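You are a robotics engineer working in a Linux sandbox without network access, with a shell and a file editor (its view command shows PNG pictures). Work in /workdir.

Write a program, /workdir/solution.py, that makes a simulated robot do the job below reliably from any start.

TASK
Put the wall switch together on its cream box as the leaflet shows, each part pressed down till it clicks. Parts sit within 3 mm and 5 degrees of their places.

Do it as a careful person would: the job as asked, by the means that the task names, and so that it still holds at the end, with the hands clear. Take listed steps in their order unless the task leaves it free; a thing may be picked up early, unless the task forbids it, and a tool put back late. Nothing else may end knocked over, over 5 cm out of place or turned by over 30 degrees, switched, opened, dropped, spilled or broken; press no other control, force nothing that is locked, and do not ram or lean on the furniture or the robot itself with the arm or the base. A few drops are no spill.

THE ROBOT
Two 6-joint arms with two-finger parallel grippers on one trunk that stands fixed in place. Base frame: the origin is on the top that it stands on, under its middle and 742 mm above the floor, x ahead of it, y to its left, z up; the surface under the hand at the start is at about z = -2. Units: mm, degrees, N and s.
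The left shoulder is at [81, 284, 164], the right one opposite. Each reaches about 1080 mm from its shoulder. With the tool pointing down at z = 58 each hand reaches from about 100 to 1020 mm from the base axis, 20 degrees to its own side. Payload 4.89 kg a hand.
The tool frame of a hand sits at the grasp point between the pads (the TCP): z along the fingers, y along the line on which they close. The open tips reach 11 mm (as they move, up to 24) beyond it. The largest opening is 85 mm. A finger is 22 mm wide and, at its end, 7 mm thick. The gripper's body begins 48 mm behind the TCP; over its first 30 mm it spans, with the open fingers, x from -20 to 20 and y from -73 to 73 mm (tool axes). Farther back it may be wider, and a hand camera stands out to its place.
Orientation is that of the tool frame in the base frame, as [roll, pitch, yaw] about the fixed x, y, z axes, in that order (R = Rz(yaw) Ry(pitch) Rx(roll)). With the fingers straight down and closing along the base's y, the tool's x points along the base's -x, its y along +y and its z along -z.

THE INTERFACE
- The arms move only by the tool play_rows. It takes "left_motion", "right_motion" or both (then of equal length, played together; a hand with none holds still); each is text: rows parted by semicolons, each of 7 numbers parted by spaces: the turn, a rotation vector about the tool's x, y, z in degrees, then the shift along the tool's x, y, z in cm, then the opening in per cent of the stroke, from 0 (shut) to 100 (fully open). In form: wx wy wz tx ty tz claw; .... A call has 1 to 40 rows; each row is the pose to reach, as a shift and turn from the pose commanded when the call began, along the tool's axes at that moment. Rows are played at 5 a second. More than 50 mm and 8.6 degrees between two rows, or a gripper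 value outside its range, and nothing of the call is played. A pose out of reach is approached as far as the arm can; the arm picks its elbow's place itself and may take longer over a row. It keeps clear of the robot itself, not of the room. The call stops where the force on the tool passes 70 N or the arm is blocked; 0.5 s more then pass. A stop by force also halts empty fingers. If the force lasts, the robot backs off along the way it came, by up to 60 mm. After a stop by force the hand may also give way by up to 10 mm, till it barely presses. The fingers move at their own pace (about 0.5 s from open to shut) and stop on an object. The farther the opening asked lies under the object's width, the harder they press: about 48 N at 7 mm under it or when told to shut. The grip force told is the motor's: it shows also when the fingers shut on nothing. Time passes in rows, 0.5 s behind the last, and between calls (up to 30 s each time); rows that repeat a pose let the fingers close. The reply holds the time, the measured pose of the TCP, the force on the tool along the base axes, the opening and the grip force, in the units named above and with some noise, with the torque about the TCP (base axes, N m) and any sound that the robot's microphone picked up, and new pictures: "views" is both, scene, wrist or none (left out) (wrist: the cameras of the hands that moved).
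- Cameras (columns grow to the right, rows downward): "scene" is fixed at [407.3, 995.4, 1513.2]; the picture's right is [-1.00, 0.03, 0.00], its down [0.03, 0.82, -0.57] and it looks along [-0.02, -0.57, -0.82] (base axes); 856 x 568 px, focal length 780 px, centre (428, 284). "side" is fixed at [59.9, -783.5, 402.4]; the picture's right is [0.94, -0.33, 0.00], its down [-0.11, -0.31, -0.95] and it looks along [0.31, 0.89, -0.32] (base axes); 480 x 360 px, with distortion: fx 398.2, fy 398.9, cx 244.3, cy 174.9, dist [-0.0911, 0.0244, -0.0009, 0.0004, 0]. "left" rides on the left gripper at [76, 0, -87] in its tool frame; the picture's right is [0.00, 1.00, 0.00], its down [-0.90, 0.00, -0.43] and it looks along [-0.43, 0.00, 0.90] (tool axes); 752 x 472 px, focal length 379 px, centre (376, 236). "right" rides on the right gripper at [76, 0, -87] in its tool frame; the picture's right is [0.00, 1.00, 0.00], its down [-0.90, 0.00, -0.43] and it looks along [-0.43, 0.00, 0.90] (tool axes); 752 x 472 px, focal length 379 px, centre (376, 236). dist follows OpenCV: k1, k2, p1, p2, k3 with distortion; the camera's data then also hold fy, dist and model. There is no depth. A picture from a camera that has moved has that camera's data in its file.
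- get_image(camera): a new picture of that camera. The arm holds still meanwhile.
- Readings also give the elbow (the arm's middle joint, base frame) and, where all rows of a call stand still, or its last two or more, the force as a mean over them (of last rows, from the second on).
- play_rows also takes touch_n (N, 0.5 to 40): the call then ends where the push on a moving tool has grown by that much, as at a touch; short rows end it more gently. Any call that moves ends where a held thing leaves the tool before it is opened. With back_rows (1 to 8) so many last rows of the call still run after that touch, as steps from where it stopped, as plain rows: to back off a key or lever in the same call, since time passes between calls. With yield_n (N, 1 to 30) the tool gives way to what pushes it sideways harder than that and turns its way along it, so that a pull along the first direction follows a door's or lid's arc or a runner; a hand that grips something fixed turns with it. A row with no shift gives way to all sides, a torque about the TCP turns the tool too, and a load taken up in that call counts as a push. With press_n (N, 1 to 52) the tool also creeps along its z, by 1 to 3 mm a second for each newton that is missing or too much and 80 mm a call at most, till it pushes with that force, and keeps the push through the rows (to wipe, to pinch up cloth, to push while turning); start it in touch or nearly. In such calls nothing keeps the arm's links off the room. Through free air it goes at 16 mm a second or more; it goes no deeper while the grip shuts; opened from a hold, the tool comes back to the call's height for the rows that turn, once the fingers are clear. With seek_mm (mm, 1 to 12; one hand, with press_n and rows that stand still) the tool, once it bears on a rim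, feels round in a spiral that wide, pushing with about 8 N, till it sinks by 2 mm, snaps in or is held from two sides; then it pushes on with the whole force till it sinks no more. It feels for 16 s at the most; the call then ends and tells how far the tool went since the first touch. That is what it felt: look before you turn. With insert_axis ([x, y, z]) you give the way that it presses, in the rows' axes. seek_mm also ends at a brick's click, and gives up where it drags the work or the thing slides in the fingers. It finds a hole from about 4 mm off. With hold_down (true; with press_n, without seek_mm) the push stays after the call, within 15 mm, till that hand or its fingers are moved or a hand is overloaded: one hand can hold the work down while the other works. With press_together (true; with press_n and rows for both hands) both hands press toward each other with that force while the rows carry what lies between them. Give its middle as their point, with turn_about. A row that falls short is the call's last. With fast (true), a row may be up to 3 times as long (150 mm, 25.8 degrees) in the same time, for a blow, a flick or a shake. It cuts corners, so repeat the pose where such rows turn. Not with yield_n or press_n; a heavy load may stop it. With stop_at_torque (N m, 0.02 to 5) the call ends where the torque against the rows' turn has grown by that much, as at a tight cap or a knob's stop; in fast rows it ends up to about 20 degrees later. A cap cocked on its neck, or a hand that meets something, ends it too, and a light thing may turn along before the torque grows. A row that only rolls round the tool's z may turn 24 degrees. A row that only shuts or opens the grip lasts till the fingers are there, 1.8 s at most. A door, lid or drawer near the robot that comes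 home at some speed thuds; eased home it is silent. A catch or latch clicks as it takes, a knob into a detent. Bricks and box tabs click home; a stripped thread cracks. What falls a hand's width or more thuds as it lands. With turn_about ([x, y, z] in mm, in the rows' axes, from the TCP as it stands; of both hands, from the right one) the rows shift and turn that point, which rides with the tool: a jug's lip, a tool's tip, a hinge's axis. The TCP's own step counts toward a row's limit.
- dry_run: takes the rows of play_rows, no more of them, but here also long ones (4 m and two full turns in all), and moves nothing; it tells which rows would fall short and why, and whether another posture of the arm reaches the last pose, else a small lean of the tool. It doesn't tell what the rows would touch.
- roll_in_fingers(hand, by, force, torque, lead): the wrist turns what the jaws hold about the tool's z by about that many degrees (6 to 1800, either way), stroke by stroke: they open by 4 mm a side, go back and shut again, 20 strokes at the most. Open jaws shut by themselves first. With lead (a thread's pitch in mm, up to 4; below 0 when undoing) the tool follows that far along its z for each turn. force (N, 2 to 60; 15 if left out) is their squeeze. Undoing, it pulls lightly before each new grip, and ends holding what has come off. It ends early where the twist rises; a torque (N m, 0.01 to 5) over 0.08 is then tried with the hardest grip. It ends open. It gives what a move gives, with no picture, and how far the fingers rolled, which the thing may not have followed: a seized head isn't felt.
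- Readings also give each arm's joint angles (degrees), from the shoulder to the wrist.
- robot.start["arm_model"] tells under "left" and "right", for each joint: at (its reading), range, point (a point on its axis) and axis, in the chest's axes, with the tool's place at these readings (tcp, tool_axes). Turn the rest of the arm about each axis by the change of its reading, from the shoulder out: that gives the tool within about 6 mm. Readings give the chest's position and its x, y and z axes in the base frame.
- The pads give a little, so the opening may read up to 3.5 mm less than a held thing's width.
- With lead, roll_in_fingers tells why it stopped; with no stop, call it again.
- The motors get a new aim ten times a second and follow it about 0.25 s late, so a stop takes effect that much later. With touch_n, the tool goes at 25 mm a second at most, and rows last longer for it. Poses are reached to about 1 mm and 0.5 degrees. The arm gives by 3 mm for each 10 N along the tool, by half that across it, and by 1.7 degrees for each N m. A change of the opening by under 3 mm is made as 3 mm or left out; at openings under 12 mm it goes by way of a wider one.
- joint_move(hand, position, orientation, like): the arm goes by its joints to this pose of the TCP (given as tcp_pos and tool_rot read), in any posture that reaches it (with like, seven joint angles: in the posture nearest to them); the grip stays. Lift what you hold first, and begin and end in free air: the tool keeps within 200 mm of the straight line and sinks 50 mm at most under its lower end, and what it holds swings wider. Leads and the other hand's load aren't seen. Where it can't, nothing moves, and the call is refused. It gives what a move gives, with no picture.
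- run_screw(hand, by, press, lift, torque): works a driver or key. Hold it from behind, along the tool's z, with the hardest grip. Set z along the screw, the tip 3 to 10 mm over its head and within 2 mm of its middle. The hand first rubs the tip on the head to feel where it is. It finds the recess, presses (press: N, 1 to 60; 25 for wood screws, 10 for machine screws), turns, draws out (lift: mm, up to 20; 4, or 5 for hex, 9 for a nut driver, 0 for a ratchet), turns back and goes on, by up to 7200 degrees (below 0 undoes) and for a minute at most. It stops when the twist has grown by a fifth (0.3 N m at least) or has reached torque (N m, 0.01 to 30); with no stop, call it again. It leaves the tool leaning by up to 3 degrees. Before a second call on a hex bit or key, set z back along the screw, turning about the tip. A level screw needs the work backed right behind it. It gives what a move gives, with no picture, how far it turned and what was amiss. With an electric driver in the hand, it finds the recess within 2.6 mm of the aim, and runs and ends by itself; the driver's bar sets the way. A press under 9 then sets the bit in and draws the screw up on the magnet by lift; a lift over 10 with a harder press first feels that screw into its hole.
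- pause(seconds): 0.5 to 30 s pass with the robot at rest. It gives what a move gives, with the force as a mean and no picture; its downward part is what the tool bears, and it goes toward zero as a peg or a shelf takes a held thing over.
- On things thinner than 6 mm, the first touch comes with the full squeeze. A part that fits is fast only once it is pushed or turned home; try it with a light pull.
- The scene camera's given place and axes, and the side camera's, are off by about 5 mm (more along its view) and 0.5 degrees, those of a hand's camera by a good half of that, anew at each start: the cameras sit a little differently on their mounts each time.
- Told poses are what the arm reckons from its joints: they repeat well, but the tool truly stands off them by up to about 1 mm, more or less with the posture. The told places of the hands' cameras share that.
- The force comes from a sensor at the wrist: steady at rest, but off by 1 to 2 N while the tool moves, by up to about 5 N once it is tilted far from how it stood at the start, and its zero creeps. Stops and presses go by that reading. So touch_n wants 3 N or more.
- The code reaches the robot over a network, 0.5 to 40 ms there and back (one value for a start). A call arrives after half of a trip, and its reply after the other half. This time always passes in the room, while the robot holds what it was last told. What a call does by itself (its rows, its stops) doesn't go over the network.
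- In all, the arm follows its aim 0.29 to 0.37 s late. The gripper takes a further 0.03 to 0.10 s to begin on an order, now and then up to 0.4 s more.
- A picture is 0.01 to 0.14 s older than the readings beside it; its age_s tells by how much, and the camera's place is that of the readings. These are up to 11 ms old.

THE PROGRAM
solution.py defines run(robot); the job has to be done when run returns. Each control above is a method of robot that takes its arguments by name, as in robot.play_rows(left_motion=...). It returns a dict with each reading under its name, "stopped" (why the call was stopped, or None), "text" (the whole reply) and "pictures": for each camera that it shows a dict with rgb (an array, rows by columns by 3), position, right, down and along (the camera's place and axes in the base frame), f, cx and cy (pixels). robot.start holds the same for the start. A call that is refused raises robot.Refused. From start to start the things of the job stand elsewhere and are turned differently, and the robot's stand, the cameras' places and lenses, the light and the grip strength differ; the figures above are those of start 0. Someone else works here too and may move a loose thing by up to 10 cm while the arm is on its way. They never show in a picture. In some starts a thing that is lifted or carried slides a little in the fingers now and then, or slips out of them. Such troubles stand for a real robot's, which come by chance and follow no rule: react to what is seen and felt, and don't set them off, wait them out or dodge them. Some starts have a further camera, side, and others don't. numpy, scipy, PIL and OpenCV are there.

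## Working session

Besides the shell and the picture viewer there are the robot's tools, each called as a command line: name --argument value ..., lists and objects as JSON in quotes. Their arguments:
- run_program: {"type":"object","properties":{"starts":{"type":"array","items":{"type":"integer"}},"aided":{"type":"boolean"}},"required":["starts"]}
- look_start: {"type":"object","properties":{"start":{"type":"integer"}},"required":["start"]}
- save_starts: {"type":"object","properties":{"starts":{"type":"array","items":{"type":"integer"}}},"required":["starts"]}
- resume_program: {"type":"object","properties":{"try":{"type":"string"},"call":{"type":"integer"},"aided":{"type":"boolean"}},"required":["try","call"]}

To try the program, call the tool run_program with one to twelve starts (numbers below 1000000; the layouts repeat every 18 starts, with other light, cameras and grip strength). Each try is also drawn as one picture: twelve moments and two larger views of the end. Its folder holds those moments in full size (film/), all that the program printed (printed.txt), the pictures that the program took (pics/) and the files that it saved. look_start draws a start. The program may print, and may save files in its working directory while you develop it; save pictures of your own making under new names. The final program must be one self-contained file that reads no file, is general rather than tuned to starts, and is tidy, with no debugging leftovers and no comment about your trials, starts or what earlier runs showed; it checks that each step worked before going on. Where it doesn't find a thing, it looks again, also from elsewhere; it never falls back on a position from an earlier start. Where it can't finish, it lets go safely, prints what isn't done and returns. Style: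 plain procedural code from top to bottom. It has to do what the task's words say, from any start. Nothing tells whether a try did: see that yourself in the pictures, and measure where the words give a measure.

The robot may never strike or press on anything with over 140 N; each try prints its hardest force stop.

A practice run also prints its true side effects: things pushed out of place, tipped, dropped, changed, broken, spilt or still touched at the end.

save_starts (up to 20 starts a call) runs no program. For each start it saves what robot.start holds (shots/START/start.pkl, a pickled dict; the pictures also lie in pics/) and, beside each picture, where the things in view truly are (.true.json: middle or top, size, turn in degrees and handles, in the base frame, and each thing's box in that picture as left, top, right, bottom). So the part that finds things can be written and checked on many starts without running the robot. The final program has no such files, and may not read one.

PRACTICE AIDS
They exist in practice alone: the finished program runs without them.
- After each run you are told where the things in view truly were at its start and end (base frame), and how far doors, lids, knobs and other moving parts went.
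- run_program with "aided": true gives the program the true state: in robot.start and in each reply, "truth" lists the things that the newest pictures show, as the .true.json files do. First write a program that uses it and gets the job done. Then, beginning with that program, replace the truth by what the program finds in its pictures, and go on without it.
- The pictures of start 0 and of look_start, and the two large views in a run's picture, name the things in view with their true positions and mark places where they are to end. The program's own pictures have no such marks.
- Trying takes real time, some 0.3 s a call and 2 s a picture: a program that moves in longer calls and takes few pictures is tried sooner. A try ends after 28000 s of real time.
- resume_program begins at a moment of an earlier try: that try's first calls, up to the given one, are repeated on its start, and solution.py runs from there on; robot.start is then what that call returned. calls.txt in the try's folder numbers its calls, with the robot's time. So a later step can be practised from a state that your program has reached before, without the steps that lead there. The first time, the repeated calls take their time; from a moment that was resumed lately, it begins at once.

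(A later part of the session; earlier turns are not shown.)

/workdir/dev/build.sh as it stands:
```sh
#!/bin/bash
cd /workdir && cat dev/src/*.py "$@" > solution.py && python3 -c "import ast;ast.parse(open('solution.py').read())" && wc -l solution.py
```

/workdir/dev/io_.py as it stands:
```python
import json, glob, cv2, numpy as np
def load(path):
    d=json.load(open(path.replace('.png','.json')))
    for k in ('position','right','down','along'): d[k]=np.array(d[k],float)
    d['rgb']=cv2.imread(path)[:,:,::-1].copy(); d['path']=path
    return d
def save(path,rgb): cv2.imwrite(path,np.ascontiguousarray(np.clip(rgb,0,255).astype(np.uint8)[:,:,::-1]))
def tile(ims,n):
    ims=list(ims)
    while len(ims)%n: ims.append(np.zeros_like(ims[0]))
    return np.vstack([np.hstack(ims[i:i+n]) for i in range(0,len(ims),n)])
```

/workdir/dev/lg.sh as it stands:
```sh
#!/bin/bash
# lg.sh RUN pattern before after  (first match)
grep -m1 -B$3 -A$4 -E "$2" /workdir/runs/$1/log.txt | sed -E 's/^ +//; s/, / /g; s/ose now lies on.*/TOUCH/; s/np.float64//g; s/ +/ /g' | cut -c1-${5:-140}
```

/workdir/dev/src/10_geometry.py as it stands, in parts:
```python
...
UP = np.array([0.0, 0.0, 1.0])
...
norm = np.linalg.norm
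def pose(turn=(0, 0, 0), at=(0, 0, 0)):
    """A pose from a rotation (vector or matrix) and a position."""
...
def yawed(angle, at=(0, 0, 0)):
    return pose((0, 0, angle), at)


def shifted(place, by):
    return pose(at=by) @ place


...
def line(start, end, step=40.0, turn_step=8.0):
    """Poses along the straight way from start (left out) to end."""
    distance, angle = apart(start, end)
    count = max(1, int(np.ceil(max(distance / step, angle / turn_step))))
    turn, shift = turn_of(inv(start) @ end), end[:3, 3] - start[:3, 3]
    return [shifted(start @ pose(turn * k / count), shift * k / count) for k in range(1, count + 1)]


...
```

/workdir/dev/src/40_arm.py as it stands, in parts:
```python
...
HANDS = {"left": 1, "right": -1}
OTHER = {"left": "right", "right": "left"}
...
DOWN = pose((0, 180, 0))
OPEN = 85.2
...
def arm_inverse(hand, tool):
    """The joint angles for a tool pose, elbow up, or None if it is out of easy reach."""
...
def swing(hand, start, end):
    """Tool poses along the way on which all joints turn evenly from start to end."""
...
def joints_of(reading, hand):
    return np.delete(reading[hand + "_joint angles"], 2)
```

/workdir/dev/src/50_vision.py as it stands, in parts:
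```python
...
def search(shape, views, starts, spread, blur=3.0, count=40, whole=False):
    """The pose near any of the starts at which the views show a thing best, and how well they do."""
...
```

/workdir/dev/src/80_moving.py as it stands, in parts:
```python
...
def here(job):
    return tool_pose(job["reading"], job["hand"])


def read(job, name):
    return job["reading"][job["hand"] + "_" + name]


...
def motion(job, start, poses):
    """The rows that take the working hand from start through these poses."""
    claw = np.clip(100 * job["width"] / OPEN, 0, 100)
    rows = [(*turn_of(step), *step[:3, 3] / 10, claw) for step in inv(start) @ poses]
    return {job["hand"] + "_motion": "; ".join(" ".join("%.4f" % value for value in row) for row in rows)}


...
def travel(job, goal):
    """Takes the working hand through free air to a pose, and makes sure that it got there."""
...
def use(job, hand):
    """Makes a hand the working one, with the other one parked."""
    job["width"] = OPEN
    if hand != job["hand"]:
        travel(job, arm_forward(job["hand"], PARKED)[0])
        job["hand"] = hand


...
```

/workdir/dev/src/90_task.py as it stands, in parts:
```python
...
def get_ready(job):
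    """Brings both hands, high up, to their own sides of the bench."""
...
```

```bash
cd /workdir && grep -n "PLAN\|FAIL\|HOLD\|PRESS" runs/012_start22/log.txt | cut -c1-200 | head -50; cat dev/show.py dev/off.py dev/t_hold.py
```

```text
35:PLAN frame [307.2 333.8  11.3] y-13.1 t9.3 ('right', np.float64(25.4), np.float64(37.4), 9, array([ 0. ,  0. , 22.4]), 'final') (0.1s)
42:PLAN frame [308.3 333.8  11.2] y-13.5 t9.1 ('right', np.float64(25.4), np.float64(37.4), 9, array([ 0. ,  0. , 22.4]), 'final') (0.0s)
53:HOLD frame shift [-0.3 -0.   3.7] turn [-0.   0.1 -0. ]
59:HOLD frame shift [ 0.3 -0.1  0. ] turn [-0.  0. -0.]
70:PRESS frame held 10 proud 2.7 clicks 0
76:PRESS frame held 26 proud 2.3 clicks 0
87:PRESS frame shut 56 proud -0.0 clicks 1
89:PLAN mechanism [307.8 122.1  12.7] y169.6 t83.9 ('left', np.float64(45.0), np.float64(57.0), 35, array([-15.2,   0. ,  13.5]), '[270.  225.   21.7] y-120.0 t0.0') (0.5s)
99:PLAN mechanism [307.9 121.4  13. ] y165.4 t84.9 ('left', np.float64(45.0), np.float64(57.0), 36, array([-15.2,   0. ,  13.5]), '[270.  225.   21.7] y-120.0 t0.0') (0.3s)
113:PLAN mechanism [270.3 225.3  22.7] y-119.8 t0.3 ('left', np.float64(45.0), np.float64(57.0), 0, array([ 0. ,  0. , 29.7]), 'final') (0.1s)
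121:PLAN mechanism [269.9 223.2  22.3] y-119.3 t1.6 ('left', np.float64(45.0), np.float64(57.0), 2, array([ 0. ,  0. , 29.7]), 'final') (0.1s)
132:HOLD mechanism shift [-0.5  0.3  0.6] turn [-0.  -0.3  0. ]
138:HOLD mechanism shift [-0.1  0.   0.4] turn [-0.   0.6  0. ]
144:PRESS mechanism held 10 proud 9.5 clicks 1
149:PRESS mechanism held 10 proud -0.5 clicks 1
154:PRESS mechanism held 26 proud -0.9 clicks 1
165:PRESS mechanism shut 56 proud -1.4 clicks 2
167:PLAN mechanism [209.6 305.9  15.9] y79.4 t89.9 ('left', np.float64(45.0), np.float64(57.0), 50, array([-13.6,   0. ,  15.9]), '[240.  300.   21.7] y100.0 t0.0') (0.3s)
173:PLAN mechanism [210.5 306.   16.8] y11.6 t88.7 ('left', np.float64(45.0), np.float64(57.0), 49, array([-13.6,   0. ,  15.9]), '[240.  300.   21.7] y100.0 t0.0') (0.3s)
187:PLAN mechanism [240.  299.4  22.8] y100.4 t0.2 ('right', np.float64(45.0), np.float64(57.0), 0, array([ 0. ,  0. , 29.7]), 'final') (0.1s)
194:PLAN mechanism [239.8 299.8  22.4] y100.1 t0.3 ('right', np.float64(45.0), np.float64(57.0), 0, array([ 0. ,  0. , 29.7]), 'final') (0.1s)
205:HOLD mechanism shift [-7.7 -0.1  0.3] turn [ -0. -27.   0.]
211:HOLD mechanism shift [-4.7  0.1 -1.3] turn [-0.  -5.5  0. ]
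217:PRESS mechanism held 10 proud 19.9 clicks 2
221:PRESS mechanism held 10 proud 13.8 clicks 2
224:PRESS mechanism held 10 proud 9.9 clicks 2
230:HOLD mechanism shift [-0.6  0.1  0.9] turn [-0.  -0.1  0. ]
236:HOLD mechanism shift [ 0.6 -0.3 -0.6] turn [-0.  -0.1  0. ]
243:PRESS mechanism held 10 proud 18.7 clicks 2
247:PRESS mechanism held 10 proud 13.1 clicks 2
252:PRESS mechanism held 10 proud 9.8 clicks 2
254:FAIL put_in RuntimeError("the mechanism doesn't go into its place")
260:FAIL lay_down RuntimeError('the right hand finds no way to [238. 305. 108.]')
261:FAIL get_clear RuntimeError('the right hand finds no way to [238. 305. 108.]')
263:FAIL lay_down RuntimeError('the right hand finds no way to [238. 305. 108.]')
264:FAIL get_clear RuntimeError('the right hand finds no way to [238. 305. 108.]')
exec(open('/workdir/dev/off.py').read())
# show.py RUN cols scale n n n ... [crop x0,y0,x1,y1]
S=snaps(sys.argv[1]); cols=int(sys.argv[2]); sc=float(sys.argv[3]); A=sys.argv[4:]; c=(0,0,752,472)
if ',' in A[-1]: c=tuple(map(int,A.pop().split(',')))
ims=[]
for n in map(int,A):
    im=cv2.resize(load(S[n]['path'])['rgb'][c[1]:c[3],c[0]:c[2]],None,fx=sc,fy=sc,interpolation=cv2.INTER_AREA if sc<1 else cv2.INTER_CUBIC); im=(255*(im/255.)**.8).astype(np.uint8)
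    cv2.putText(im,f"{n} {S[n]['where'][-1]}",(5,16),0,.5,(255,0,0),2); ims.append(im)
save('dev/m1.png',tile(ims,cols))
import sys,time,pickle,glob; sys.path.insert(0,'/workdir/dev')
from io_ import *
import surv
for f in sorted(glob.glob('/workdir/dev/src/*.py')): exec(compile(open(f).read(),f,'exec'))
np.set_printoptions(precision=2,suppress=True,linewidth=200)
def overlay(view,shape,place,out=300,g=.8,half=None,text=''):
    seen=inv(view['place'])@place; P=shape['edges'][:,0]; ok=~ray_hits(P,inv(seen)[:3,3]-P,shape['blocks'],-.6); U=pixels(view,apply(seen,P))
    u=(U.min(0)+U.max(0))/2
    if half is None: half=(U.max(0)-U.min(0)).max()/2*1.2+6
    s=out/(2*half); M=np.array([[s,0,out/2-s*u[0]],[0,s,out/2-s*u[1]]])
    img=view['image'].copy(); img[view['free']==0]*=(.8,.8,1.2)
    im=(255*(np.clip(cv2.warpAffine(img,M,(out,out),flags=cv2.INTER_CUBIC),0,255)/255.)**g).astype(np.uint8)
    for q in U[ok]: cv2.circle(im,tuple(np.round((M[:,:2]@q+M[:,2])*16).astype(int)),10,(255,0,0),-1,cv2.LINE_AA,4)
    cv2.putText(im,text,(3,14),0,.5,(0,0,0),3); cv2.putText(im,text,(3,14),0,.5,(255,255,0),1)
    return im
def fake_reading(d,w=85.2):
    h=d['hand']; T=surv.camT(d)@inv(surv.MOUNT[h]); q=arm_inverse(h,T)
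    return {'pictures':{h:d},h+'_tool_rot':Rotation.from_matrix(T[:3,:3]).as_euler('xyz',degrees=True),h+'_tcp_pos':T[:3,3],h+'_gripper_width':w,h+'_joint angles':np.insert(q,2,0),OTHER[h]+'_joint angles':np.insert([25,-38,88,50,90,25],2,0)}
NAME={'cover':'cover plate','frame':'support frame','outlet':'slim outlet insert','mechanism':'switch mechanism','rocker':'rocker key','box':'surface box','board':'wall switch board','leaflet':'wall switch leaflet'}
def bestview(V,p):
    def sc(v):
        Q=apply(inv(v['place']),p[:3,3]); u=pixels(v,Q); return -norm(Q)+1000*float(sample(cv2.erode(v['free'],np.ones((15,15))),u[None,None])[0,0])
    return max(V,key=sc)
def snaps(run):
    d=glob.glob(f'/workdir/runs/{run}')[0]; S=pickle.load(open(d+'/snaps.pkl','rb'))
    P=sorted([p for p in glob.glob(d+'/pics/*.png') if not p.split('/')[-1].startswith('000_')],key=lambda p:int(p.split('/')[-1].split('_')[0]))
    assert len(P)==len(S),(len(P),len(S))
    for k,(s,p) in enumerate(zip(S,P)): s['path']=p; s['n']=k; s['run']=run
    return S
def restore(s):
    job=dict(s['job']); h=job['hand']; job['reading']={**s['reading'],'pictures':{h:load(s['path'])}}
    return job,(make_view(job,h,job['reading']) if h in job['mount'] else None)
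exec(open('/workdir/dev/off.py').read())
np.set_printoptions(precision=1)
for run in sys.argv[1:]:
    S=snaps(run); first=None
    for k,s in enumerate(S):
        if not('line_up' in s['where']): continue
        job,v=restore(s); h=job['held']; kind=h['part']['kind']
        if 'line_up' not in S[k-1]['where']: first=h['tool'].copy(); print(f"\n{s['n']:3d} {kind[:3]} {job['hand'][0]}",end=' ')
        h['tool']=first.copy(); measure_hold(job,v); n,b=inv(h['tool']),inv(first)
        sc=rate({**SHAPES[kind],'colour':None},layered([v],None,1.),(here(job)@n)[None])[0]
        print('|',n[:3,3]-b[:3,3],turn_of(n@inv(b)),'%.2f'%sc,end='')
        if 'seated' in s['where']:
            vv=without([v],clouds_of([(kind,here(job)@n)]),2); box=search(assembly(job),vv,scattered(job['box'],(0,0,1.5,3,3,2),500),(0,0,.3,1,1,1),3,10)[0]
            R=inv(box)@here(job)@n; print('\n      SEATED',R[:3,3]-STEPS[len(job['done'])][1],turn_of(R if R[0,0]>0 else R@yawed(180)),'toolx',(inv(box)@here(job))[:2,0].round(),end='')
```

```bash
cd /workdir && sed -n 194,266p runs/012_start22/log.txt | cut -c1-190; python3 dev/show.py 012_start22 2 0.8 24 25 26 27
```

```text
PLAN mechanism [239.8 299.8  22.4] y100.1 t0.3 ('right', np.float64(45.0), np.float64(57.0), 0, array([ 0. ,  0. , 29.7]), 'final') (0.1s)
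     237.5 pick_up/travel r [239.3, 299.9, 107.4] [-179.9, 0.2, -80.1] [-0.2, 0.2, -0.2] 57.2 0.0  
    PIC 24
search ['pick_up'] mechanism 0.60 [238.9 299.4  23.5] y101.3 t2.6 err [-1.1 -0.6  1.5] tilt 0 (0.1s)
     240.9 pick_up/feel_to r [239.4, 300.0, 52.0] [-179.9, 0.1, -80.1] [-0.2, -0.2, 0.6] 57.2 0.1  
     242.5 pick_up/set_width r [239.4, 299.8, 52.2] [-179.5, 0.1, -79.6] [-0.7, 0.0, 0.3] 44.7 54.8  
     244.3 pick_up r [240.1, 299.4, 106.8] [-180.0, 0.1, -80.1] [-0.4, 0.2, -0.4] 44.7 55.1  
     247.6 line_up/travel r [222.1, -28.8, 121.5] [179.9, 0.3, -94.9] [-0.4, 0.3, 0.3] 44.7 54.8  
    PIC 25
search ['measure_hold'] mechanism 0.49 [ 0.2  0.  29.2] y-180.0 t179.7 (0.1s)
search ['measure_hold'] mechanism 0.53 [-7.7 -0.1 30. ] y-180.0 t153.0 (0.3s)
HOLD mechanism shift [-7.7 -0.1  0.3] turn [ -0. -27.   0.]
search ['line_up'] other 0.51 [222.9  -4.   42.5] y-95.1 t0.0 (0.1s)
     250.2 line_up/feel_to r [221.0, -20.5, 107.6] [179.8, -27.2, -94.9] [-0.5, 0.7, -0.3] 44.7 54.8  
    PIC 26
search ['measure_hold'] mechanism 0.40 [-12.4  -0.   28.7] y-180.0 t147.5 (0.1s)
search ['measure_hold'] mechanism 0.40 [-11.8  -0.   27.8] y-180.0 t147.4 (0.4s)
HOLD mechanism shift [-4.7  0.1 -1.3] turn [-0.  -5.5  0. ]
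search ['line_up'] other 0.54 [222.9  -3.4  41.8] y-95.2 t0.0 (0.2s)
     252.2 line_up/feel_to r [220.4, -22.3, 101.1] [-179.7, -32.7, -95.5] [-0.8, 1.4, -0.1] 44.7 55.2  
     255.1 set_in/feel_to r [221.5, -22.1, 88.0] [-179.8, -32.1, -95.4] [-1.1, 2.2, 0.5] 44.7 55.2  ose now lies on the row's line, as far along as the tool got
     256.1 set_in/press r [221.6, -21.7, 87.6] [-179.6, -32.4, -95.6] [-1.8, 1.2, 8.0] 44.7 55.7  
     257.2 set_in/press r [221.7, -22.3, 87.9] [-179.9, -32.1, -95.4] [-1.0, 2.7, 0.7] 44.7 55.3  
PRESS mechanism held 10 proud 19.9 clicks 2
     271.0 put_in/set_in r [221.1, -14.0, 81.9] [-179.2, -32.6, -96.9] [0.6, 1.3, 5.8] 44.7 54.8  
     272.0 set_in/press r [221.1, -13.7, 81.5] [-179.0, -33.0, -97.1] [-0.4, 0.8, 12.0] 44.7 54.9  
     273.1 set_in/press r [220.1, -14.4, 82.5] [-179.6, -32.4, -96.8] [0.0, 1.3, 1.4] 44.7 54.9  
PRESS mechanism held 10 proud 13.8 clicks 2
     290.7 put_in/set_in r [219.7, -8.0, 77.6] [179.4, -34.8, -94.1] [2.3, 3.1, 8.5] 44.7 55.6  
     291.8 set_in/press r [219.3, -8.4, 78.0] [179.4, -34.7, -94.0] [1.5, 3.1, 1.0] 44.7 55.5  
PRESS mechanism held 10 proud 9.9 clicks 2
     293.8 set_in/feel_to r [219.1, -9.2, 108.1] [179.2, -34.8, -94.1] [-0.8, 1.4, -1.1] 44.7 55.2  
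     295.7 line_up/travel r [220.6, -22.3, 122.2] [-180.0, -32.6, -95.0] [-0.6, 1.6, -0.4] 44.7 55.2  
    PIC 27
search ['measure_hold'] mechanism 0.38 [-13.    0.1  29.6] y-180.0 t147.4 (0.1s)
search ['measure_hold'] mechanism 0.37 [-12.3   0.1  28.4] y-180.0 t147.2 (0.4s)
HOLD mechanism shift [-0.6  0.1  0.9] turn [-0.  -0.1  0. ]
search ['line_up'] other 0.46 [220.6  -4.5  42.1] y-95.1 t0.0 (0.1s)
     297.8 line_up/feel_to r [219.9, -23.5, 109.0] [-179.7, -32.2, -95.6] [-0.6, 1.6, -0.2] 44.7 54.4  
    PIC 28
search ['measure_hold'] mechanism 0.39 [-12.4  -0.2  29. ] y-180.0 t147.4 (0.1s)
search ['measure_hold'] mechanism 0.39 [-12.   -0.3  28.3] y-180.0 t147.3 (0.4s)
HOLD mechanism shift [ 0.6 -0.3 -0.6] turn [-0.  -0.1  0. ]
search ['line_up'] other 0.48 [220.7  -4.5  42.2] y-95.2 t0.0 (0.2s)
     299.8 line_up/feel_to r [218.7, -23.4, 102.1] [179.9, -32.8, -95.3] [-0.7, 0.8, 0.4] 44.7 55.0  
     302.9 set_in/feel_to r [218.3, -23.2, 88.0] [179.9, -32.8, -94.8] [-0.6, 1.7, 0.5] 44.7 54.8  ose now lies on the row's line, as far along as the tool got
     303.9 set_in/press r [218.4, -22.4, 87.4] [-180.0, -33.1, -95.0] [-1.4, 1.4, 8.3] 44.7 54.7  
     305.0 set_in/press r [218.7, -21.8, 86.9] [-180.0, -33.1, -95.0] [-1.8, 1.3, 11.1] 44.7 55.4  
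     306.0 set_in/press r [218.1, -22.5, 87.3] [-180.0, -32.7, -94.8] [0.6, 3.3, 1.3] 44.7 55.1  
PRESS mechanism held 10 proud 18.7 clicks 2
     316.8 put_in/set_in r [218.3, -14.2, 81.8] [-178.9, -33.6, -97.3] [-2.9, 1.6, 5.6] 44.7 55.2  
     317.9 set_in/press r [219.2, -13.6, 81.3] [-178.8, -33.7, -97.4] [-2.9, 1.6, 8.6] 44.7 55.2  
     318.9 set_in/press r [219.2, -13.9, 81.7] [-179.0, -33.2, -97.2] [-1.3, 4.0, 0.9] 44.7 55.4  
PRESS mechanism held 10 proud 13.1 clicks 2
     331.9 put_in/set_in r [218.0, -8.2, 78.7] [-176.6, -35.3, -100.1] [1.1, 1.3, 1.1] 44.7 55.1  d from two sides; the commanded pose is now the measured one
     333.0 set_in/press r [218.8, -8.2, 78.1] [-176.8, -35.5, -99.9] [1.4, -0.5, 8.2] 44.7 55.2  
     334.0 set_in/press r [218.8, -8.0, 78.0] [-176.9, -35.6, -99.8] [2.4, -1.1, 12.2] 44.7 55.7  
     335.1 set_in/press r [218.1, -8.3, 78.4] [-176.6, -35.3, -100.1] [1.7, 1.2, 1.4] 44.7 55.2  
PRESS mechanism held 10 proud 9.8 clicks 2
     337.1 set_in/feel_to r [217.5, -8.1, 108.4] [-176.7, -35.3, -100.1] [-1.1, 1.2, -1.1] 44.7 55.5  
FAIL put_in RuntimeError("the mechanism doesn't go into its place")
     339.7 get_clear/feel_to r [216.5, -8.4, 149.6] [-176.7, -35.3, -100.0] [-1.1, 1.0, -0.7] 44.7 55.5  
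     347.8 lay_down/travel r [298.7, 17.3, 236.4] [175.8, 4.3, 112.8] [-0.8, 0.2, 0.2] 44.7 55.0  
     353.9 lay_down/travel r [280.5, 297.6, 178.6] [-171.1, -27.7, -99.9] [-0.5, 0.8, -0.1] 44.7 55.3  
     359.7 lay_down/travel r [308.6, -88.6, 270.8] [172.0, 2.7, 111.1] [0.1, 0.3, 0.6] 44.7 54.9  
     365.2 lay_down/travel r [287.5, 263.7, 193.8] [-170.6, -27.3, -100.8] [-0.5, 0.9, 0.6] 44.7 54.8  
FAIL lay_down RuntimeError('the right hand finds no way to [238. 305. 108.]')
FAIL get_clear RuntimeError('the right hand finds no way to [238. 305. 108.]')
     367.3 get_clear/feel_to r [286.7, 264.5, 194.5] [-170.6, -27.2, -100.9] [-0.5, 0.6, 0.2] 44.7 54.9  
FAIL lay_down RuntimeError('the right hand finds no way to [238. 305. 108.]')
FAIL get_clear RuntimeError('the right hand finds no way to [238. 305. 108.]')
Traceback (most recent call last):
  File "solution.py", line 1402, in run
```

View /workdir/dev/m1.png

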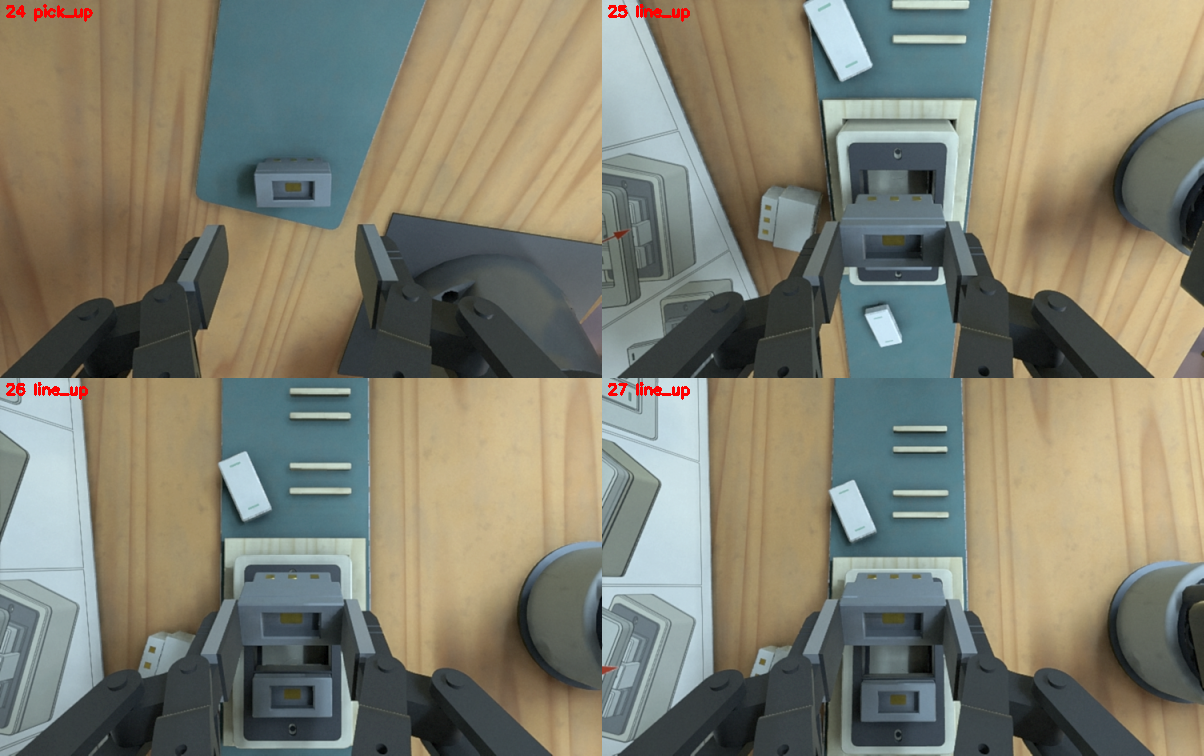

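```bash
cd /workdir && sed -n 364,400p runs/012_start34/log.txt | cut -c1-190; grep -n "PLAN cover" runs/012_start21/log.txt | head -3
```

```text
     458.3 let_go/set_width r [172.8, -74.8, 73.5] [-179.9, 1.9, -76.7] [0.3, -0.3, 0.0] 52.4 0.1  
     459.9 put_in/let_go r [172.6, -74.9, 128.5] [-179.9, 1.9, -76.7] [-0.1, 0.0, -1.0] 52.4 0.1  
PLAN rocker [ 218.6 -452.7   11.9] y-177.2 t22.9 ('right', np.float64(44.8), np.float64(56.8), 26, array([ 0.6,  0. , 22.5]), '[ 345.  -300.     3.6] y-160.0 t0.0') (0.1s)
     463.6 look_at/travel r [246.8, -403.7, 67.5] [-153.3, -40.8, -160.1] [2.4, -0.3, -0.1] 85.1 0.0  
    PIC 50
     465.8 look_at/travel r [269.8, -453.1, 74.0] [179.8, -42.0, 179.9] [1.0, -0.3, -1.4] 85.1 0.0  
    PIC 51
search ['review'] rocker 0.73 [ 218.7 -455.4    6.3] y-177.5 t23.9 err [-0.3 -0.4 -0.7] tilt 24 (0.7s)
PLAN rocker [ 218.7 -455.4    6.3] y-177.5 t23.9 ('left', np.float64(22.0), np.float64(34.0), 4, array([  0. , -16.3,  21.5]), '[ 345.  -300.     3.6] y-120.0 t0.0') (0.1s)
FAIL pick_up RuntimeError('the right hand finds no way to [ 219. -449.   87.]')
     470.2 get_clear/feel_to r [269.8, -452.8, 129.2] [179.9, -42.0, 180.0] [0.9, -0.2, -1.4] 34.0 0.1  
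PLAN rocker [ 218.7 -455.4    6.3] y-177.5 t23.9 ('left', np.float64(22.0), np.float64(34.0), 4, array([  0. , -16.3,  21.5]), '[ 345.  -300.     3.6] y-120.0 t0.0') (0.1s)
     474.4 find_part/travel r [29.9, -230.0, 508.2] [-179.9, -0.1, 179.9] [0.2, 0.0, -0.3] 85.1 0.1  
     488.3 look_at/travel l [271.9, -401.8, 171.1] [-180.0, 0.5, 107.5] [0.8, 0.8, 0.0] 84.7 0.1  
FAIL find_part RuntimeError('the left hand finds no way to [ 218. -452.   86.]')
     489.3 get_clear/feel_to l [272.5, -401.7, 172.3] [-179.9, 0.6, 107.6] [0.6, 1.0, -0.1] 84.7 0.0  
PLAN rocker [ 218.7 -455.4    6.3] y-177.5 t23.9 ('left', np.float64(22.0), np.float64(34.0), 4, array([  0. , -16.3,  21.5]), '[ 345.  -300.     3.6] y-120.0 t0.0') (0.1s)
     495.2 look_at/travel l [247.0, 5.6, 294.0] [174.1, -10.3, -99.6] [0.6, 0.0, -0.8] 84.7 0.0  
FAIL find_part RuntimeError('the left hand finds no way to [ 217. -452.   86.]')
     500.1 get_clear/feel_to l [247.1, 5.7, 294.7] [174.1, -10.2, -99.8] [0.6, -0.2, -0.8] 84.7 0.0  
PLAN rocker [ 218.7 -455.4    6.3] y-177.5 t23.9 ('left', np.float64(22.0), np.float64(34.0), 4, array([  0. , -16.3,  21.5]), '[ 345.  -300.     3.6] y-120.0 t0.0') (0.1s)
     504.0 look_at/travel l [224.1, -441.9, 84.1] [179.9, -11.6, -104.9] [0.7, 0.9, 0.3] 84.7 0.0  
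    PIC 52
     506.4 look_at/travel l [229.8, -415.7, 74.4] [-156.1, -24.4, -155.2] [0.7, 1.1, 0.2] 84.7 0.1  
    PIC 53
search ['review'] rocker 0.71 [ 219.7 -454.     8.8] y-178.6 t25.5 err [0.7 1.  1.8] tilt 24 (0.8s)
PLAN rocker [ 219.7 -454.     8.8] y-178.6 t25.5 ('left', np.float64(22.0), np.float64(34.0), 6, array([  0. , -20.9,  21.2]), '[ 345.  -300.     3.6] y-120.0 t0.0') (0.2s)
     516.7 pick_up/travel l [418.7, -167.1, 312.2] [179.3, 3.0, -173.9] [0.2, 0.8, -0.2] 33.6 0.0  
     521.1 pick_up/travel l [214.6, -444.7, 91.6] [176.6, 4.5, 91.2] [0.3, 1.4, 0.1] 33.6 0.1  
    PIC 54
search ['pick_up'] rocker 0.70 [ 218.3 -455.1    9.4] y-177.2 t24.8 err [-0.7 -0.1  2.4] tilt 24 (0.1s)
     522.9 pick_up/feel_to l [216.0, -443.8, 73.6] [176.6, 4.6, 91.2] [-0.1, 0.7, 0.0] 33.6 0.2  
     524.6 pick_up/set_width l [216.0, -443.7, 73.6] [176.6, 4.6, 91.2] [0.2, 1.0, -0.1] 12.7 0.1  
FAIL pick_up RuntimeError('the rocker is not in the fingers')
     527.6 get_clear/feel_to l [212.9, -444.2, 129.0] [176.6, 4.6, 91.2] [0.3, 1.3, -0.5] 12.7 0.0  
PLAN rocker [ 217.9 -453.4   12.1] y-178.5 t25.6 ('left', np.float64(22.0), np.float64(34.0), 6, array([  0. , -20.9,  21.2]), '[ 345.  -300.     3.6] y-120.0 t0.0') (0.1s)
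     537.4 look_at/travel l [508.4, 43.9, 356.0] [174.7, -9.2, 148.7] [0.5, 0.9, -0.3] 85.1 0.0  
368:PLAN cover [ 146.4 -253.8   11.1] y169.4 t13.5 ('left', np.float64(74.6), 85.2, 13, array([ 0. ,  0. , 13.1]), 'final') (0.2s)
375:PLAN cover [ 146.2 -255.5    9.7] y169.7 t12.5 ('left', np.float64(74.6), 85.2, 13, array([ 0. ,  0. , 13.1]), 'final') (0.0s)
383:PLAN cover [ 144.9 -263.6    8.6] y169.7 t12.6 ('left', np.float64(74.6), 85.2, 13, array([ 0. ,  0. , 13.1]), 'final') (0.0s)
```

```bash
cd /workdir && dev/lg.sh 012_start21 'PLAN cover' 0 32 190; echo; dev/lg.sh 012_start35 'PLAN cover' 0 30 190; head -5 runs/012_start21/calls.txt | cut -c1-200
```

```text
PLAN cover [ 146.4 -253.8 11.1] y169.4 t13.5 ('left' (74.6) 85.2 13 array([ 0. 0. 13.1]) 'final') (0.2s)
426.1 find_part/travel r [30.6 -230.0 508.2] [179.8 0.2 -179.9] [0.3 0.2 -0.9] 85.1 0.1 
430.7 look_at/travel l [145.2 -250.4 90.4] [179.7 0.0 119.9] [-0.1 0.5 -0.1] 85.1 0.0 
PIC 45
432.6 look_at/travel l [178.6 -258.7 85.0] [-157.2 -11.5 102.8] [-1.2 0.4 -0.1] 85.1 0.1 
PIC 46
search ['review'] cover 0.83 [ 146.2 -255.5 9.7] y169.7 t12.5 err [ 0.2 -0.5 -0.3] tilt 13 (1.1s)
PLAN cover [ 146.2 -255.5 9.7] y169.7 t12.5 ('left' (74.6) 85.2 13 array([ 0. 0. 13.1]) 'final') (0.0s)
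436.9 pick_up/travel l [143.2 -269.6 75.3] [167.5 1.5 169.7] [0.2 0.6 -0.6] 85.1 0.1 
PIC 47
search ['pick_up'] cover 0.64 [ 146.3 -255.3 9.9] y169.7 t12.9 err [ 0.3 -0.3 -0.1] tilt 13 (0.1s)
438.5 pick_up/feel_to l [144.2 -266.3 59.5] [167.5 1.5 169.7] [0.2 0.2 -0.2] 85.1 0.0 
440.2 pick_up/set_width l [144.1 -266.3 59.5] [167.5 1.5 169.7] [0.2 0.3 -0.2] 65.1 0.1 
FAIL pick_up RuntimeError('the cover is not in the fingers')
443.5 get_clear/feel_to l [142.1 -277.7 113.2] [167.5 1.5 169.7] [-0.1 0.7 -0.7] 65.1 0.1 
PLAN cover [ 144.9 -263.6 8.6] y169.7 t12.6 ('left' (74.6) 85.2 13 array([ 0. 0. 13.1]) 'final') (0.0s)
445.0 look_at/travel l [141.6 -263.6 88.6] [179.8 0.1 179.9] [-0.2 0.1 -0.1] 85.1 0.0 
PIC 48
446.8 look_at/travel l [164.5 -238.1 82.5] [-157.7 -11.7 162.5] [-0.7 0.0 0.2] 85.1 0.0 
PIC 49
search ['review'] cover 0.77 [ 146.5 -255.4 9.9] y169.7 t12.6 err [ 0.5 -0.4 -0.1] tilt 13 (1.1s)
PLAN cover [ 146.5 -255.4 9.9] y169.7 t12.6 ('left' (74.6) 85.2 13 array([ 0. 0. 13.1]) 'final') (0.0s)
450.1 pick_up/travel l [144.0 -270.2 75.9] [167.3 1.2 170.0] [-0.1 0.7 -0.5] 85.1 0.0 
PIC 50
search ['pick_up'] cover 0.62 [ 146.2 -255.4 10.1] y169.7 t13.1 err [ 0.2 -0.4 0.1] tilt 13 (0.1s)
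451.9 pick_up/feel_to l [144.3 -266.6 59.0] [167.4 1.1 170.0] [-0.3 0.8 -0.3] 85.1 0.0 
453.6 pick_up/set_width l [144.3 -266.6 59.0] [167.4 1.1 170.0] [-0.1 0.9 -0.5] 65.1 0.1 
FAIL pick_up RuntimeError('the cover is not in the fingers')
456.9 get_clear/feel_to l [142.4 -277.7 112.6] [167.4 1.1 170.0] [-0.1 0.6 -0.2] 65.1 0.0 
PLAN cover [ 145. -263.8 8.6] y170.0 t12.6 ('left' (74.6) 85.2 13 array([ 0. 0. 13.1]) 'final') (0.0s)
458.5 look_at/travel l [141.6 -264.0 88.5] [-179.8 0.3 179.7] [0.0 0.3 -0.2] 85.1 0.2 
PIC 51
460.5 look_at/travel l [164.8 -238.5 82.1] [-157.4 -11.6 162.8] [-0.8 -0.2 0.3] 85.1 0.2 

PLAN cover [ 290.7 -442. 7.9] y26.8 t4.8 ('left' (74.6) 85.2 5 array([36. 0. 13.1]) '[ 90. -225. -3.1] y-40.0 t0.0') (0.3s)
432.6 find_part/travel r [30.9 -229.2 510.1] [179.9 -0.2 179.9] [0.0 0.7 -0.2] 85.1 0.1 
438.4 look_at/travel l [290.3 -438.3 88.4] [-180.0 -0.2 105.1] [0.2 0.3 -0.4] 85.1 0.0 
PIC 47
441.4 look_at/travel l [287.5 -441.6 86.9] [-179.8 0.1 -179.9] [0.0 -0.1 0.4] 85.1 0.0 
PIC 48
search ['review'] cover 0.78 [ 293.2 -445.6 5.7] y25.5 t12.5 err [ 0.2 0.4 -0.3] tilt 12 (1.0s)
PLAN cover [ 293.2 -445.6 5.7] y25.5 t12.5 ('right' (74.6) 85.2 12 array([10. 0. 13.1]) 'final') (0.0s)
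FAIL pick_up RuntimeError('the left hand finds no way to [ 308. -455. 72.]')
445.8 get_clear/feel_to l [287.6 -441.8 142.2] [-179.7 0.1 -180.0] [0.3 0.1 -0.1] 85.1 0.1 
PLAN cover [ 293.2 -445.6 5.7] y25.5 t12.5 ('right' (74.6) 85.2 12 array([10. 0. 13.1]) 'final') (0.0s)
451.5 find_part/travel l [30.4 228.8 510.2] [-180.0 0.2 -179.9] [0.4 -0.3 0.7] 85.1 0.1 
455.9 look_at/travel r [314.1 -420.8 79.9] [-157.5 -11.5 162.8] [-0.4 -0.3 0.6] 85.1 0.1 
PIC 49
458.3 look_at/travel r [333.2 -457.1 73.7] [-156.5 -24.5 114.8] [1.1 -1.2 0.7] 85.1 0.0 
PIC 50
search ['review'] cover 0.77 [ 293.4 -445.4 5.7] y25.5 t12.0 err [ 0.4 0.6 -0.3] tilt 12 (1.0s)
PLAN cover [ 293.4 -445.4 5.7] y25.5 t12.0 ('right' (74.6) 85.2 12 array([10. 0. 13.1]) 'final') (0.0s)
463.1 pick_up/travel r [308.0 -454.1 72.5] [-168.1 -0.9 25.5] [1.3 -0.6 0.0] 85.1 0.1 
PIC 51
search ['pick_up'] cover 0.65 [ 293.3 -445.8 6. ] y25.6 t12.3 err [ 0.3 0.2 -0. ] tilt 12 (0.1s)
466.5 pick_up/feel_to r [303.9 -443.5 19.0] [-168.1 -0.8 25.6] [0.5 -0.9 0.5] 85.1 0.0 
468.2 pick_up/set_width r [304.0 -443.7 19.3] [-167.9 -0.7 25.6] [-0.3 -0.8 2.4] 74.1 57.4 
470.0 pick_up r [308.1 -453.5 71.5] [-167.8 -0.5 25.6] [0.3 -0.2 -0.7] 74.1 57.9 
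474.6 line_up/travel r [217.4 -111.8 108.8] [179.8 0.2 102.7] [0.6 0.5 0.1] 74.1 58.1 
PIC 52
search ['measure_hold'] cover 0.54 [-11.4 0.3 13.4] y-0.0 t179.5 (0.1s)
search ['measure_hold'] cover 0.54 [-11.4 0.3 13.4] y-0.0 t179.5 (0.4s)
HOLD cover shift [-1.4 0.3 0.4] turn [ 0. 0.5 -0. ]
search ['line_up'] other 0.51 [ 218.7 -120.8 35.4] y-76.9 t0.0 (0.2s)
477.5 line_up/feel_to r [216.1 -109.9 80.7] [180.0 0.5 103.2] [0.0 0.1 0.2] 74.1 58.2 
1 0.9 s play_rows
2 1.8 s play_rows
3 1.9 s dry_run
4 5.3 s play_rows
5 5.3 s dry_run
```

```bash
cd /workdir; grep -n " 43[6-8]\.[0-9] s" runs/012_start21/calls.txt; cat > dev/exp_d.py <<'EOF'

import pickle,time
np.set_printoptions(precision=1, suppress=True, linewidth=220)
def run(robot):
    job = {"robot": robot, "reading": robot.start, "hand": "left", "width": OPEN, "held": None, "clicks": 0}
    C=here(job); print(C[:3,3], robot.start['right_joint angles'])
    def dry(poses):
        t=time.time(); r=robot.dry_run(**motion(job,C,np.array(poses))); print('%.2f'%(time.time()-t),r['text'],'|',[k for k in r if k!='text'])
    dry([shifted(C,-55*UP)])
    dry(line(C,shifted(C,-55*UP),5))
    dry([shifted(C,(100,200,0))])
    dry([shifted(C,(-100,250,0))])
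    dry([shifted(C,(100,250,0)),shifted(C,(0,600,0))])
    dry([shifted(C,(100,0,0)),shifted(C,(100,-200,0)),shifted(C,(50,-200,-50))])
    dry([C@yawed(170)]);dry([C@yawed(-170)])
EOF
dev/build.sh dev/exp_d.py
```

```text
303:303 436.9 s play_rows
304:304 436.9 s get_image
305:305 438.5 s play_rows
1345 solution.py
```

resume_program --try "012_start21" --call 303

```text
start 21: the program ran to its end; ended at 437 s after 8 calls; force stops 0; side effects: none; picture: runs/015_start21/film.png
truly, at the start (base frame, mm): support frame middle [247.0, 349.0, 9.0], turned -100.0 degrees; switch mechanism middle [310.0, 338.0, 12.0], turned 58.0 degrees; switch mechanism middle [308.0, 276.0, 9.0], turned -10.0 degrees; slim outlet insert middle [238.0, -62.0, 12.0], turned -28.0 degrees; rocker key middle [188.0, 215.0, 8.0], turned 27.0 degrees; rocker key middle [276.0, 191.0, 8.0], turned -68.0 degrees; cover plate middle [146.0, -254.0, 10.0], turned 169.0 degrees; wall switch leaflet middle [439.0, -36.0, 126.0], turned -98.0 degrees; surface box middle [209.0, 68.0, 19.0], turned -100.0 degrees; wall switch board middle [209.0, 68.0, 2.0], turned -100.0 degrees
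truly, at the end (base frame, mm): support frame middle [210.0, 67.0, 32.0], turned -100.0 degrees; switch mechanism middle [206.0, 44.0, 31.0], turned 80.0 degrees; switch mechanism middle [214.0, 91.0, 31.0], turned -100.0 degrees; slim outlet insert middle [210.0, 67.0, 35.0], turned -100.0 degrees; rocker key middle [214.0, 91.0, 49.0], turned 80.0 degrees; rocker key middle [206.0, 43.0, 49.0], turned -100.0 degrees; cover plate middle [146.0, -255.0, 10.0], turned 170.0 degrees; wall switch board middle [209.0, 68.0, 2.0], turned -100.0 degrees; surface box middle [210.0, 67.0, 19.0], turned -100.0 degrees; red tape gun middle [-3.0, -607.0, 22.0], turned 0.0 degrees; wall switch leaflet middle [439.0, -36.0, 126.0], turned -98.0 degrees
[ 143.1 -269.6   75.4] [54.7, -38.3, 0.0, 88.3, 50.2, 90.0, 54.5]
0.07 left hand would fall short: row 1 (row 1: the arm would meet the robot's body; short by 40.0 mm and 0.0 degrees; no clear posture reaches the last pose from here; it does with the tool turned by [-30.0, 5.0, -1.0] degrees about the base axes) | ['stopped', 'left hand would fall short', 'pictures']
0.09 left hand would fall short: row 4, 5, 6, 7, 8, 9, 10, 11 (row 4: the arm would meet the robot's body; short by 4.0 mm and 0.0 degrees; no clear posture reaches the last pose from here; it does with the tool turned by [-30.0, 5.0, -1.0] degrees about the base axes) | ['stopped', 'left hand would fall short', 'pictures']
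0.06 every row is in reach | ['stopped', 'every row is in reach', 'pictures']
0.06 left hand would fall short: row 1 (row 1: the arm would meet the robot's body; short by 4.0 mm and 0.0 degrees; no clear posture reaches the last pose from here; it does with the tool turned by [12.0, 8.0, 3.0] degrees about the base axes) | ['stopped', 'left hand would fall short', 'pictures']
0.10 left hand would fall short: row 2 (row 2: the arm would meet the robot's body; short by 77.0 mm and 0.0 degrees; no clear posture reaches the last pose from here; it does with the tool turned by [24.0, 17.0, 5.0] degrees about the base axes) | ['stopped', 'left hand would fall short', 'pictures']
0.09 left hand would fall short: row 2, 3 (row 2: the arm would meet the robot's body; short by 81.0 mm and 0.0 degrees; no clear posture reaches the last pose from here) | ['stopped', 'left hand would fall short', 'pictures']
0.07 every row is in reach | ['stopped', 'every row is in reach', 'pictures']
0.19 left hand would fall short: row 1 (row 1: the arm would meet the other arm; short by 0.0 mm and 144.0 degrees; another posture of the arm reaches the last pose) | ['stopped', 'left hand would fall short', 'pictures']
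```

```bash
cd /workdir && cat > dev/exp_d.py <<'EOF'

import pickle,time
np.set_printoptions(precision=1, suppress=True, linewidth=220)
def run(robot):
    job = {"robot": robot, "reading": robot.start, "hand": "left", "width": OPEN, "held": None, "clicks": 0,
           "refused": {hand: [] for hand in HANDS}, "mount": {}, "colours": {}, "surveys": 0,
           "box": None, "loose": [], "done": []}
    get_ready(job); out=[]; R=np.random.default_rng(int(robot.start['left_tcp_pos'][0]*10)); t0=time.time()
    for hand in HANDS:
        use(job,hand); travel(job,pose(at=(250,100*HANDS[hand],330))@DOWN); C=here(job); q0=joints_of(job['reading'],hand); n=0
        while n<1300:
            d=R.normal(size=2); d=d/norm(d)*R.uniform(0,62)
            T=pose(at=R.uniform((-40,-520,5),(330,520,110)))@pose((*d,0))@yawed(R.uniform(0,360))@DOWN
            q=arm_inverse(hand,T)
            if q is None: continue
            job['width']=R.choice([30,57,85.2])
            H=shifted(T,120*UP); qh=arm_inverse(hand,H)
            if qh is None: continue
            way=swing(hand,q0,qh)[::-3][::-1][-27:]+line(H,T,12)
            try: r=robot.dry_run(**motion(job,C,np.array(way)))
            except robot.Refused as e: r={'text':'refused '+str(e)}
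            out.append((hand,job['width'],np.array(way),r['text'],joints_of(job['reading'],OTHER[hand]))); n+=1
    pickle.dump(out,open('dry.pkl','wb')); print(time.time()-t0, sum('short' in o[3] for o in out), sum('refused' in o[3] for o in out))
EOF
dev/build.sh dev/exp_d.py
```

```text
1353 solution.py
```

run_program --starts '[0,1]' --aided true

```text
start 0: the program ran to its end; ended at 39 s after 2614 calls; force stops 0; side effects: none; picture: runs/016_start0/film.png
truly, at the start (base frame, mm): support frame middle [296.0, 321.0, 14.0], turned -21.0 degrees; switch mechanism middle [339.0, 81.0, 9.0], turned 1.0 degrees; switch mechanism middle [302.0, 222.0, 17.0], turned -75.0 degrees; slim outlet insert middle [197.0, 208.0, 16.0], turned 176.0 degrees; rocker key middle [288.0, -65.0, 12.0], turned 112.0 degrees; rocker key middle [214.0, -103.0, 12.0], turned -94.0 degrees; cover plate middle [260.0, -251.0, 14.0], turned 14.0 degrees; wall switch leaflet middle [499.0, 81.0, 130.0], turned -87.0 degrees
truly, at the end (base frame, mm): support frame middle [296.0, 321.0, 14.0], turned -21.0 degrees; switch mechanism middle [339.0, 81.0, 9.0], turned 1.0 degrees; switch mechanism middle [302.0, 222.0, 17.0], turned -75.0 degrees; slim outlet insert middle [197.0, 208.0, 16.0], turned 176.0 degrees; rocker key middle [288.0, -65.0, 12.0], turned 112.0 degrees; rocker key middle [214.0, -103.0, 12.0], turned -94.0 degrees; cover plate middle [260.0, -251.0, 14.0], turned 14.0 degrees; surface box middle [245.0, 65.0, 24.0], turned -94.0 degrees; wall switch board middle [245.0, 65.0, 7.0], turned -94.0 degrees; wall switch leaflet middle [499.0, 81.0, 130.0], turned -87.0 degrees
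341.10155844688416 1165 0

start 1: the program ran to its end; ended at 89 s after 2614 calls; force stops 0; side effects: none; picture: runs/016_start1/film.png
truly, at the start (base frame, mm): support frame middle [212.0, 291.0, 10.0], turned -57.0 degrees; switch mechanism middle [227.0, 71.0, 13.0], turned -99.0 degrees; switch mechanism middle [273.0, 170.0, 9.0], turned 17.0 degrees; slim outlet insert middle [172.0, 60.0, 13.0], turned 136.0 degrees; rocker key middle [227.0, -389.0, 5.0], turned 43.0 degrees; rocker key middle [285.0, -145.0, 9.0], turned 103.0 degrees; cover plate middle [334.0, -315.0, 8.0], turned 12.0 degrees; wall switch leaflet middle [470.0, 43.0, 127.0], turned -94.0 degrees
truly, at the end (base frame, mm): support frame middle [212.0, 291.0, 10.0], turned -57.0 degrees; switch mechanism middle [227.0, 71.0, 13.0], turned -99.0 degrees; switch mechanism middle [273.0, 170.0, 9.0], turned 17.0 degrees; slim outlet insert middle [172.0, 60.0, 13.0], turned 136.0 degrees; rocker key middle [227.0, -389.0, 5.0], turned 43.0 degrees; rocker key middle [285.0, -145.0, 9.0], turned 103.0 degrees; cover plate middle [334.0, -315.0, 8.0], turned 12.0 degrees; surface box middle [230.0, -30.0, 20.0], turned -82.0 degrees; wall switch board middle [230.0, -30.0, 3.0], turned -82.0 degrees; wall switch leaflet middle [470.0, 43.0, 127.0], turned -94.0 degrees
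367.2540798187256 1168 0
```

```bash
cd /workdir; cat > dev/t_dry.py <<'EOF'
exec(open('/workdir/dev/off.py').read())
import re,collections
D=[d for s in (0,1) for d in pickle.load(open(f'runs/016_start{s}/dry.pkl','rb'))]
c=collections.Counter()
for h,w,way,t,oq in D:
    m=re.search(r'\(row (\d+): ([^;]*); short by ([\d.]+) mm and ([\d.]+)',t)
    c[(m.group(2), int(m.group(1))>len(way)-10) if m else t]+=1
for k,v in c.most_common(): print(v,k)
print([d[3] for d in D if 'short' in d[3]][:3])
EOF
python3 dev/t_dry.py
```

```text
2867 every row is in reach
756 ('the arm would meet the other arm', False)
660 ("the arm would meet the robot's body", False)
520 ('joint 6 at its end (1 is at the shoulder)', False)
283 ("the arm would meet the robot's body", True)
106 ('the arm would meet the other arm', True)
8 ('joint 3 at its end (1 is at the shoulder)', False)
['left hand would fall short: row 14, 15, 16, 17, 18, 19, 20, 21, 22, 23, 24 (row 14: joint 6 at its end (1 is at the shoulder); short by 4.0 mm and 50.0 degrees; another posture of the arm reaches the last pose)', 'left hand would fall short: row 3, 4, 5, 6, 7, 8, 9, 10, 11, 12, 13, 14 (row 3: the arm would meet the other arm; short by 66.0 mm and 7.0 degrees; no clear posture reaches the last pose from here)', "left hand would fall short: row 4, 5, 6, 7, 8, 9, 10, 11, 12, 13, 14 (row 4: the arm would meet the robot's body; short by 54.0 mm and 6.0 degrees; no clear posture reaches the last pose from here; it does with the tool turned by [-9.0, 12.0, 0.0] degrees about the base axes)"]
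```

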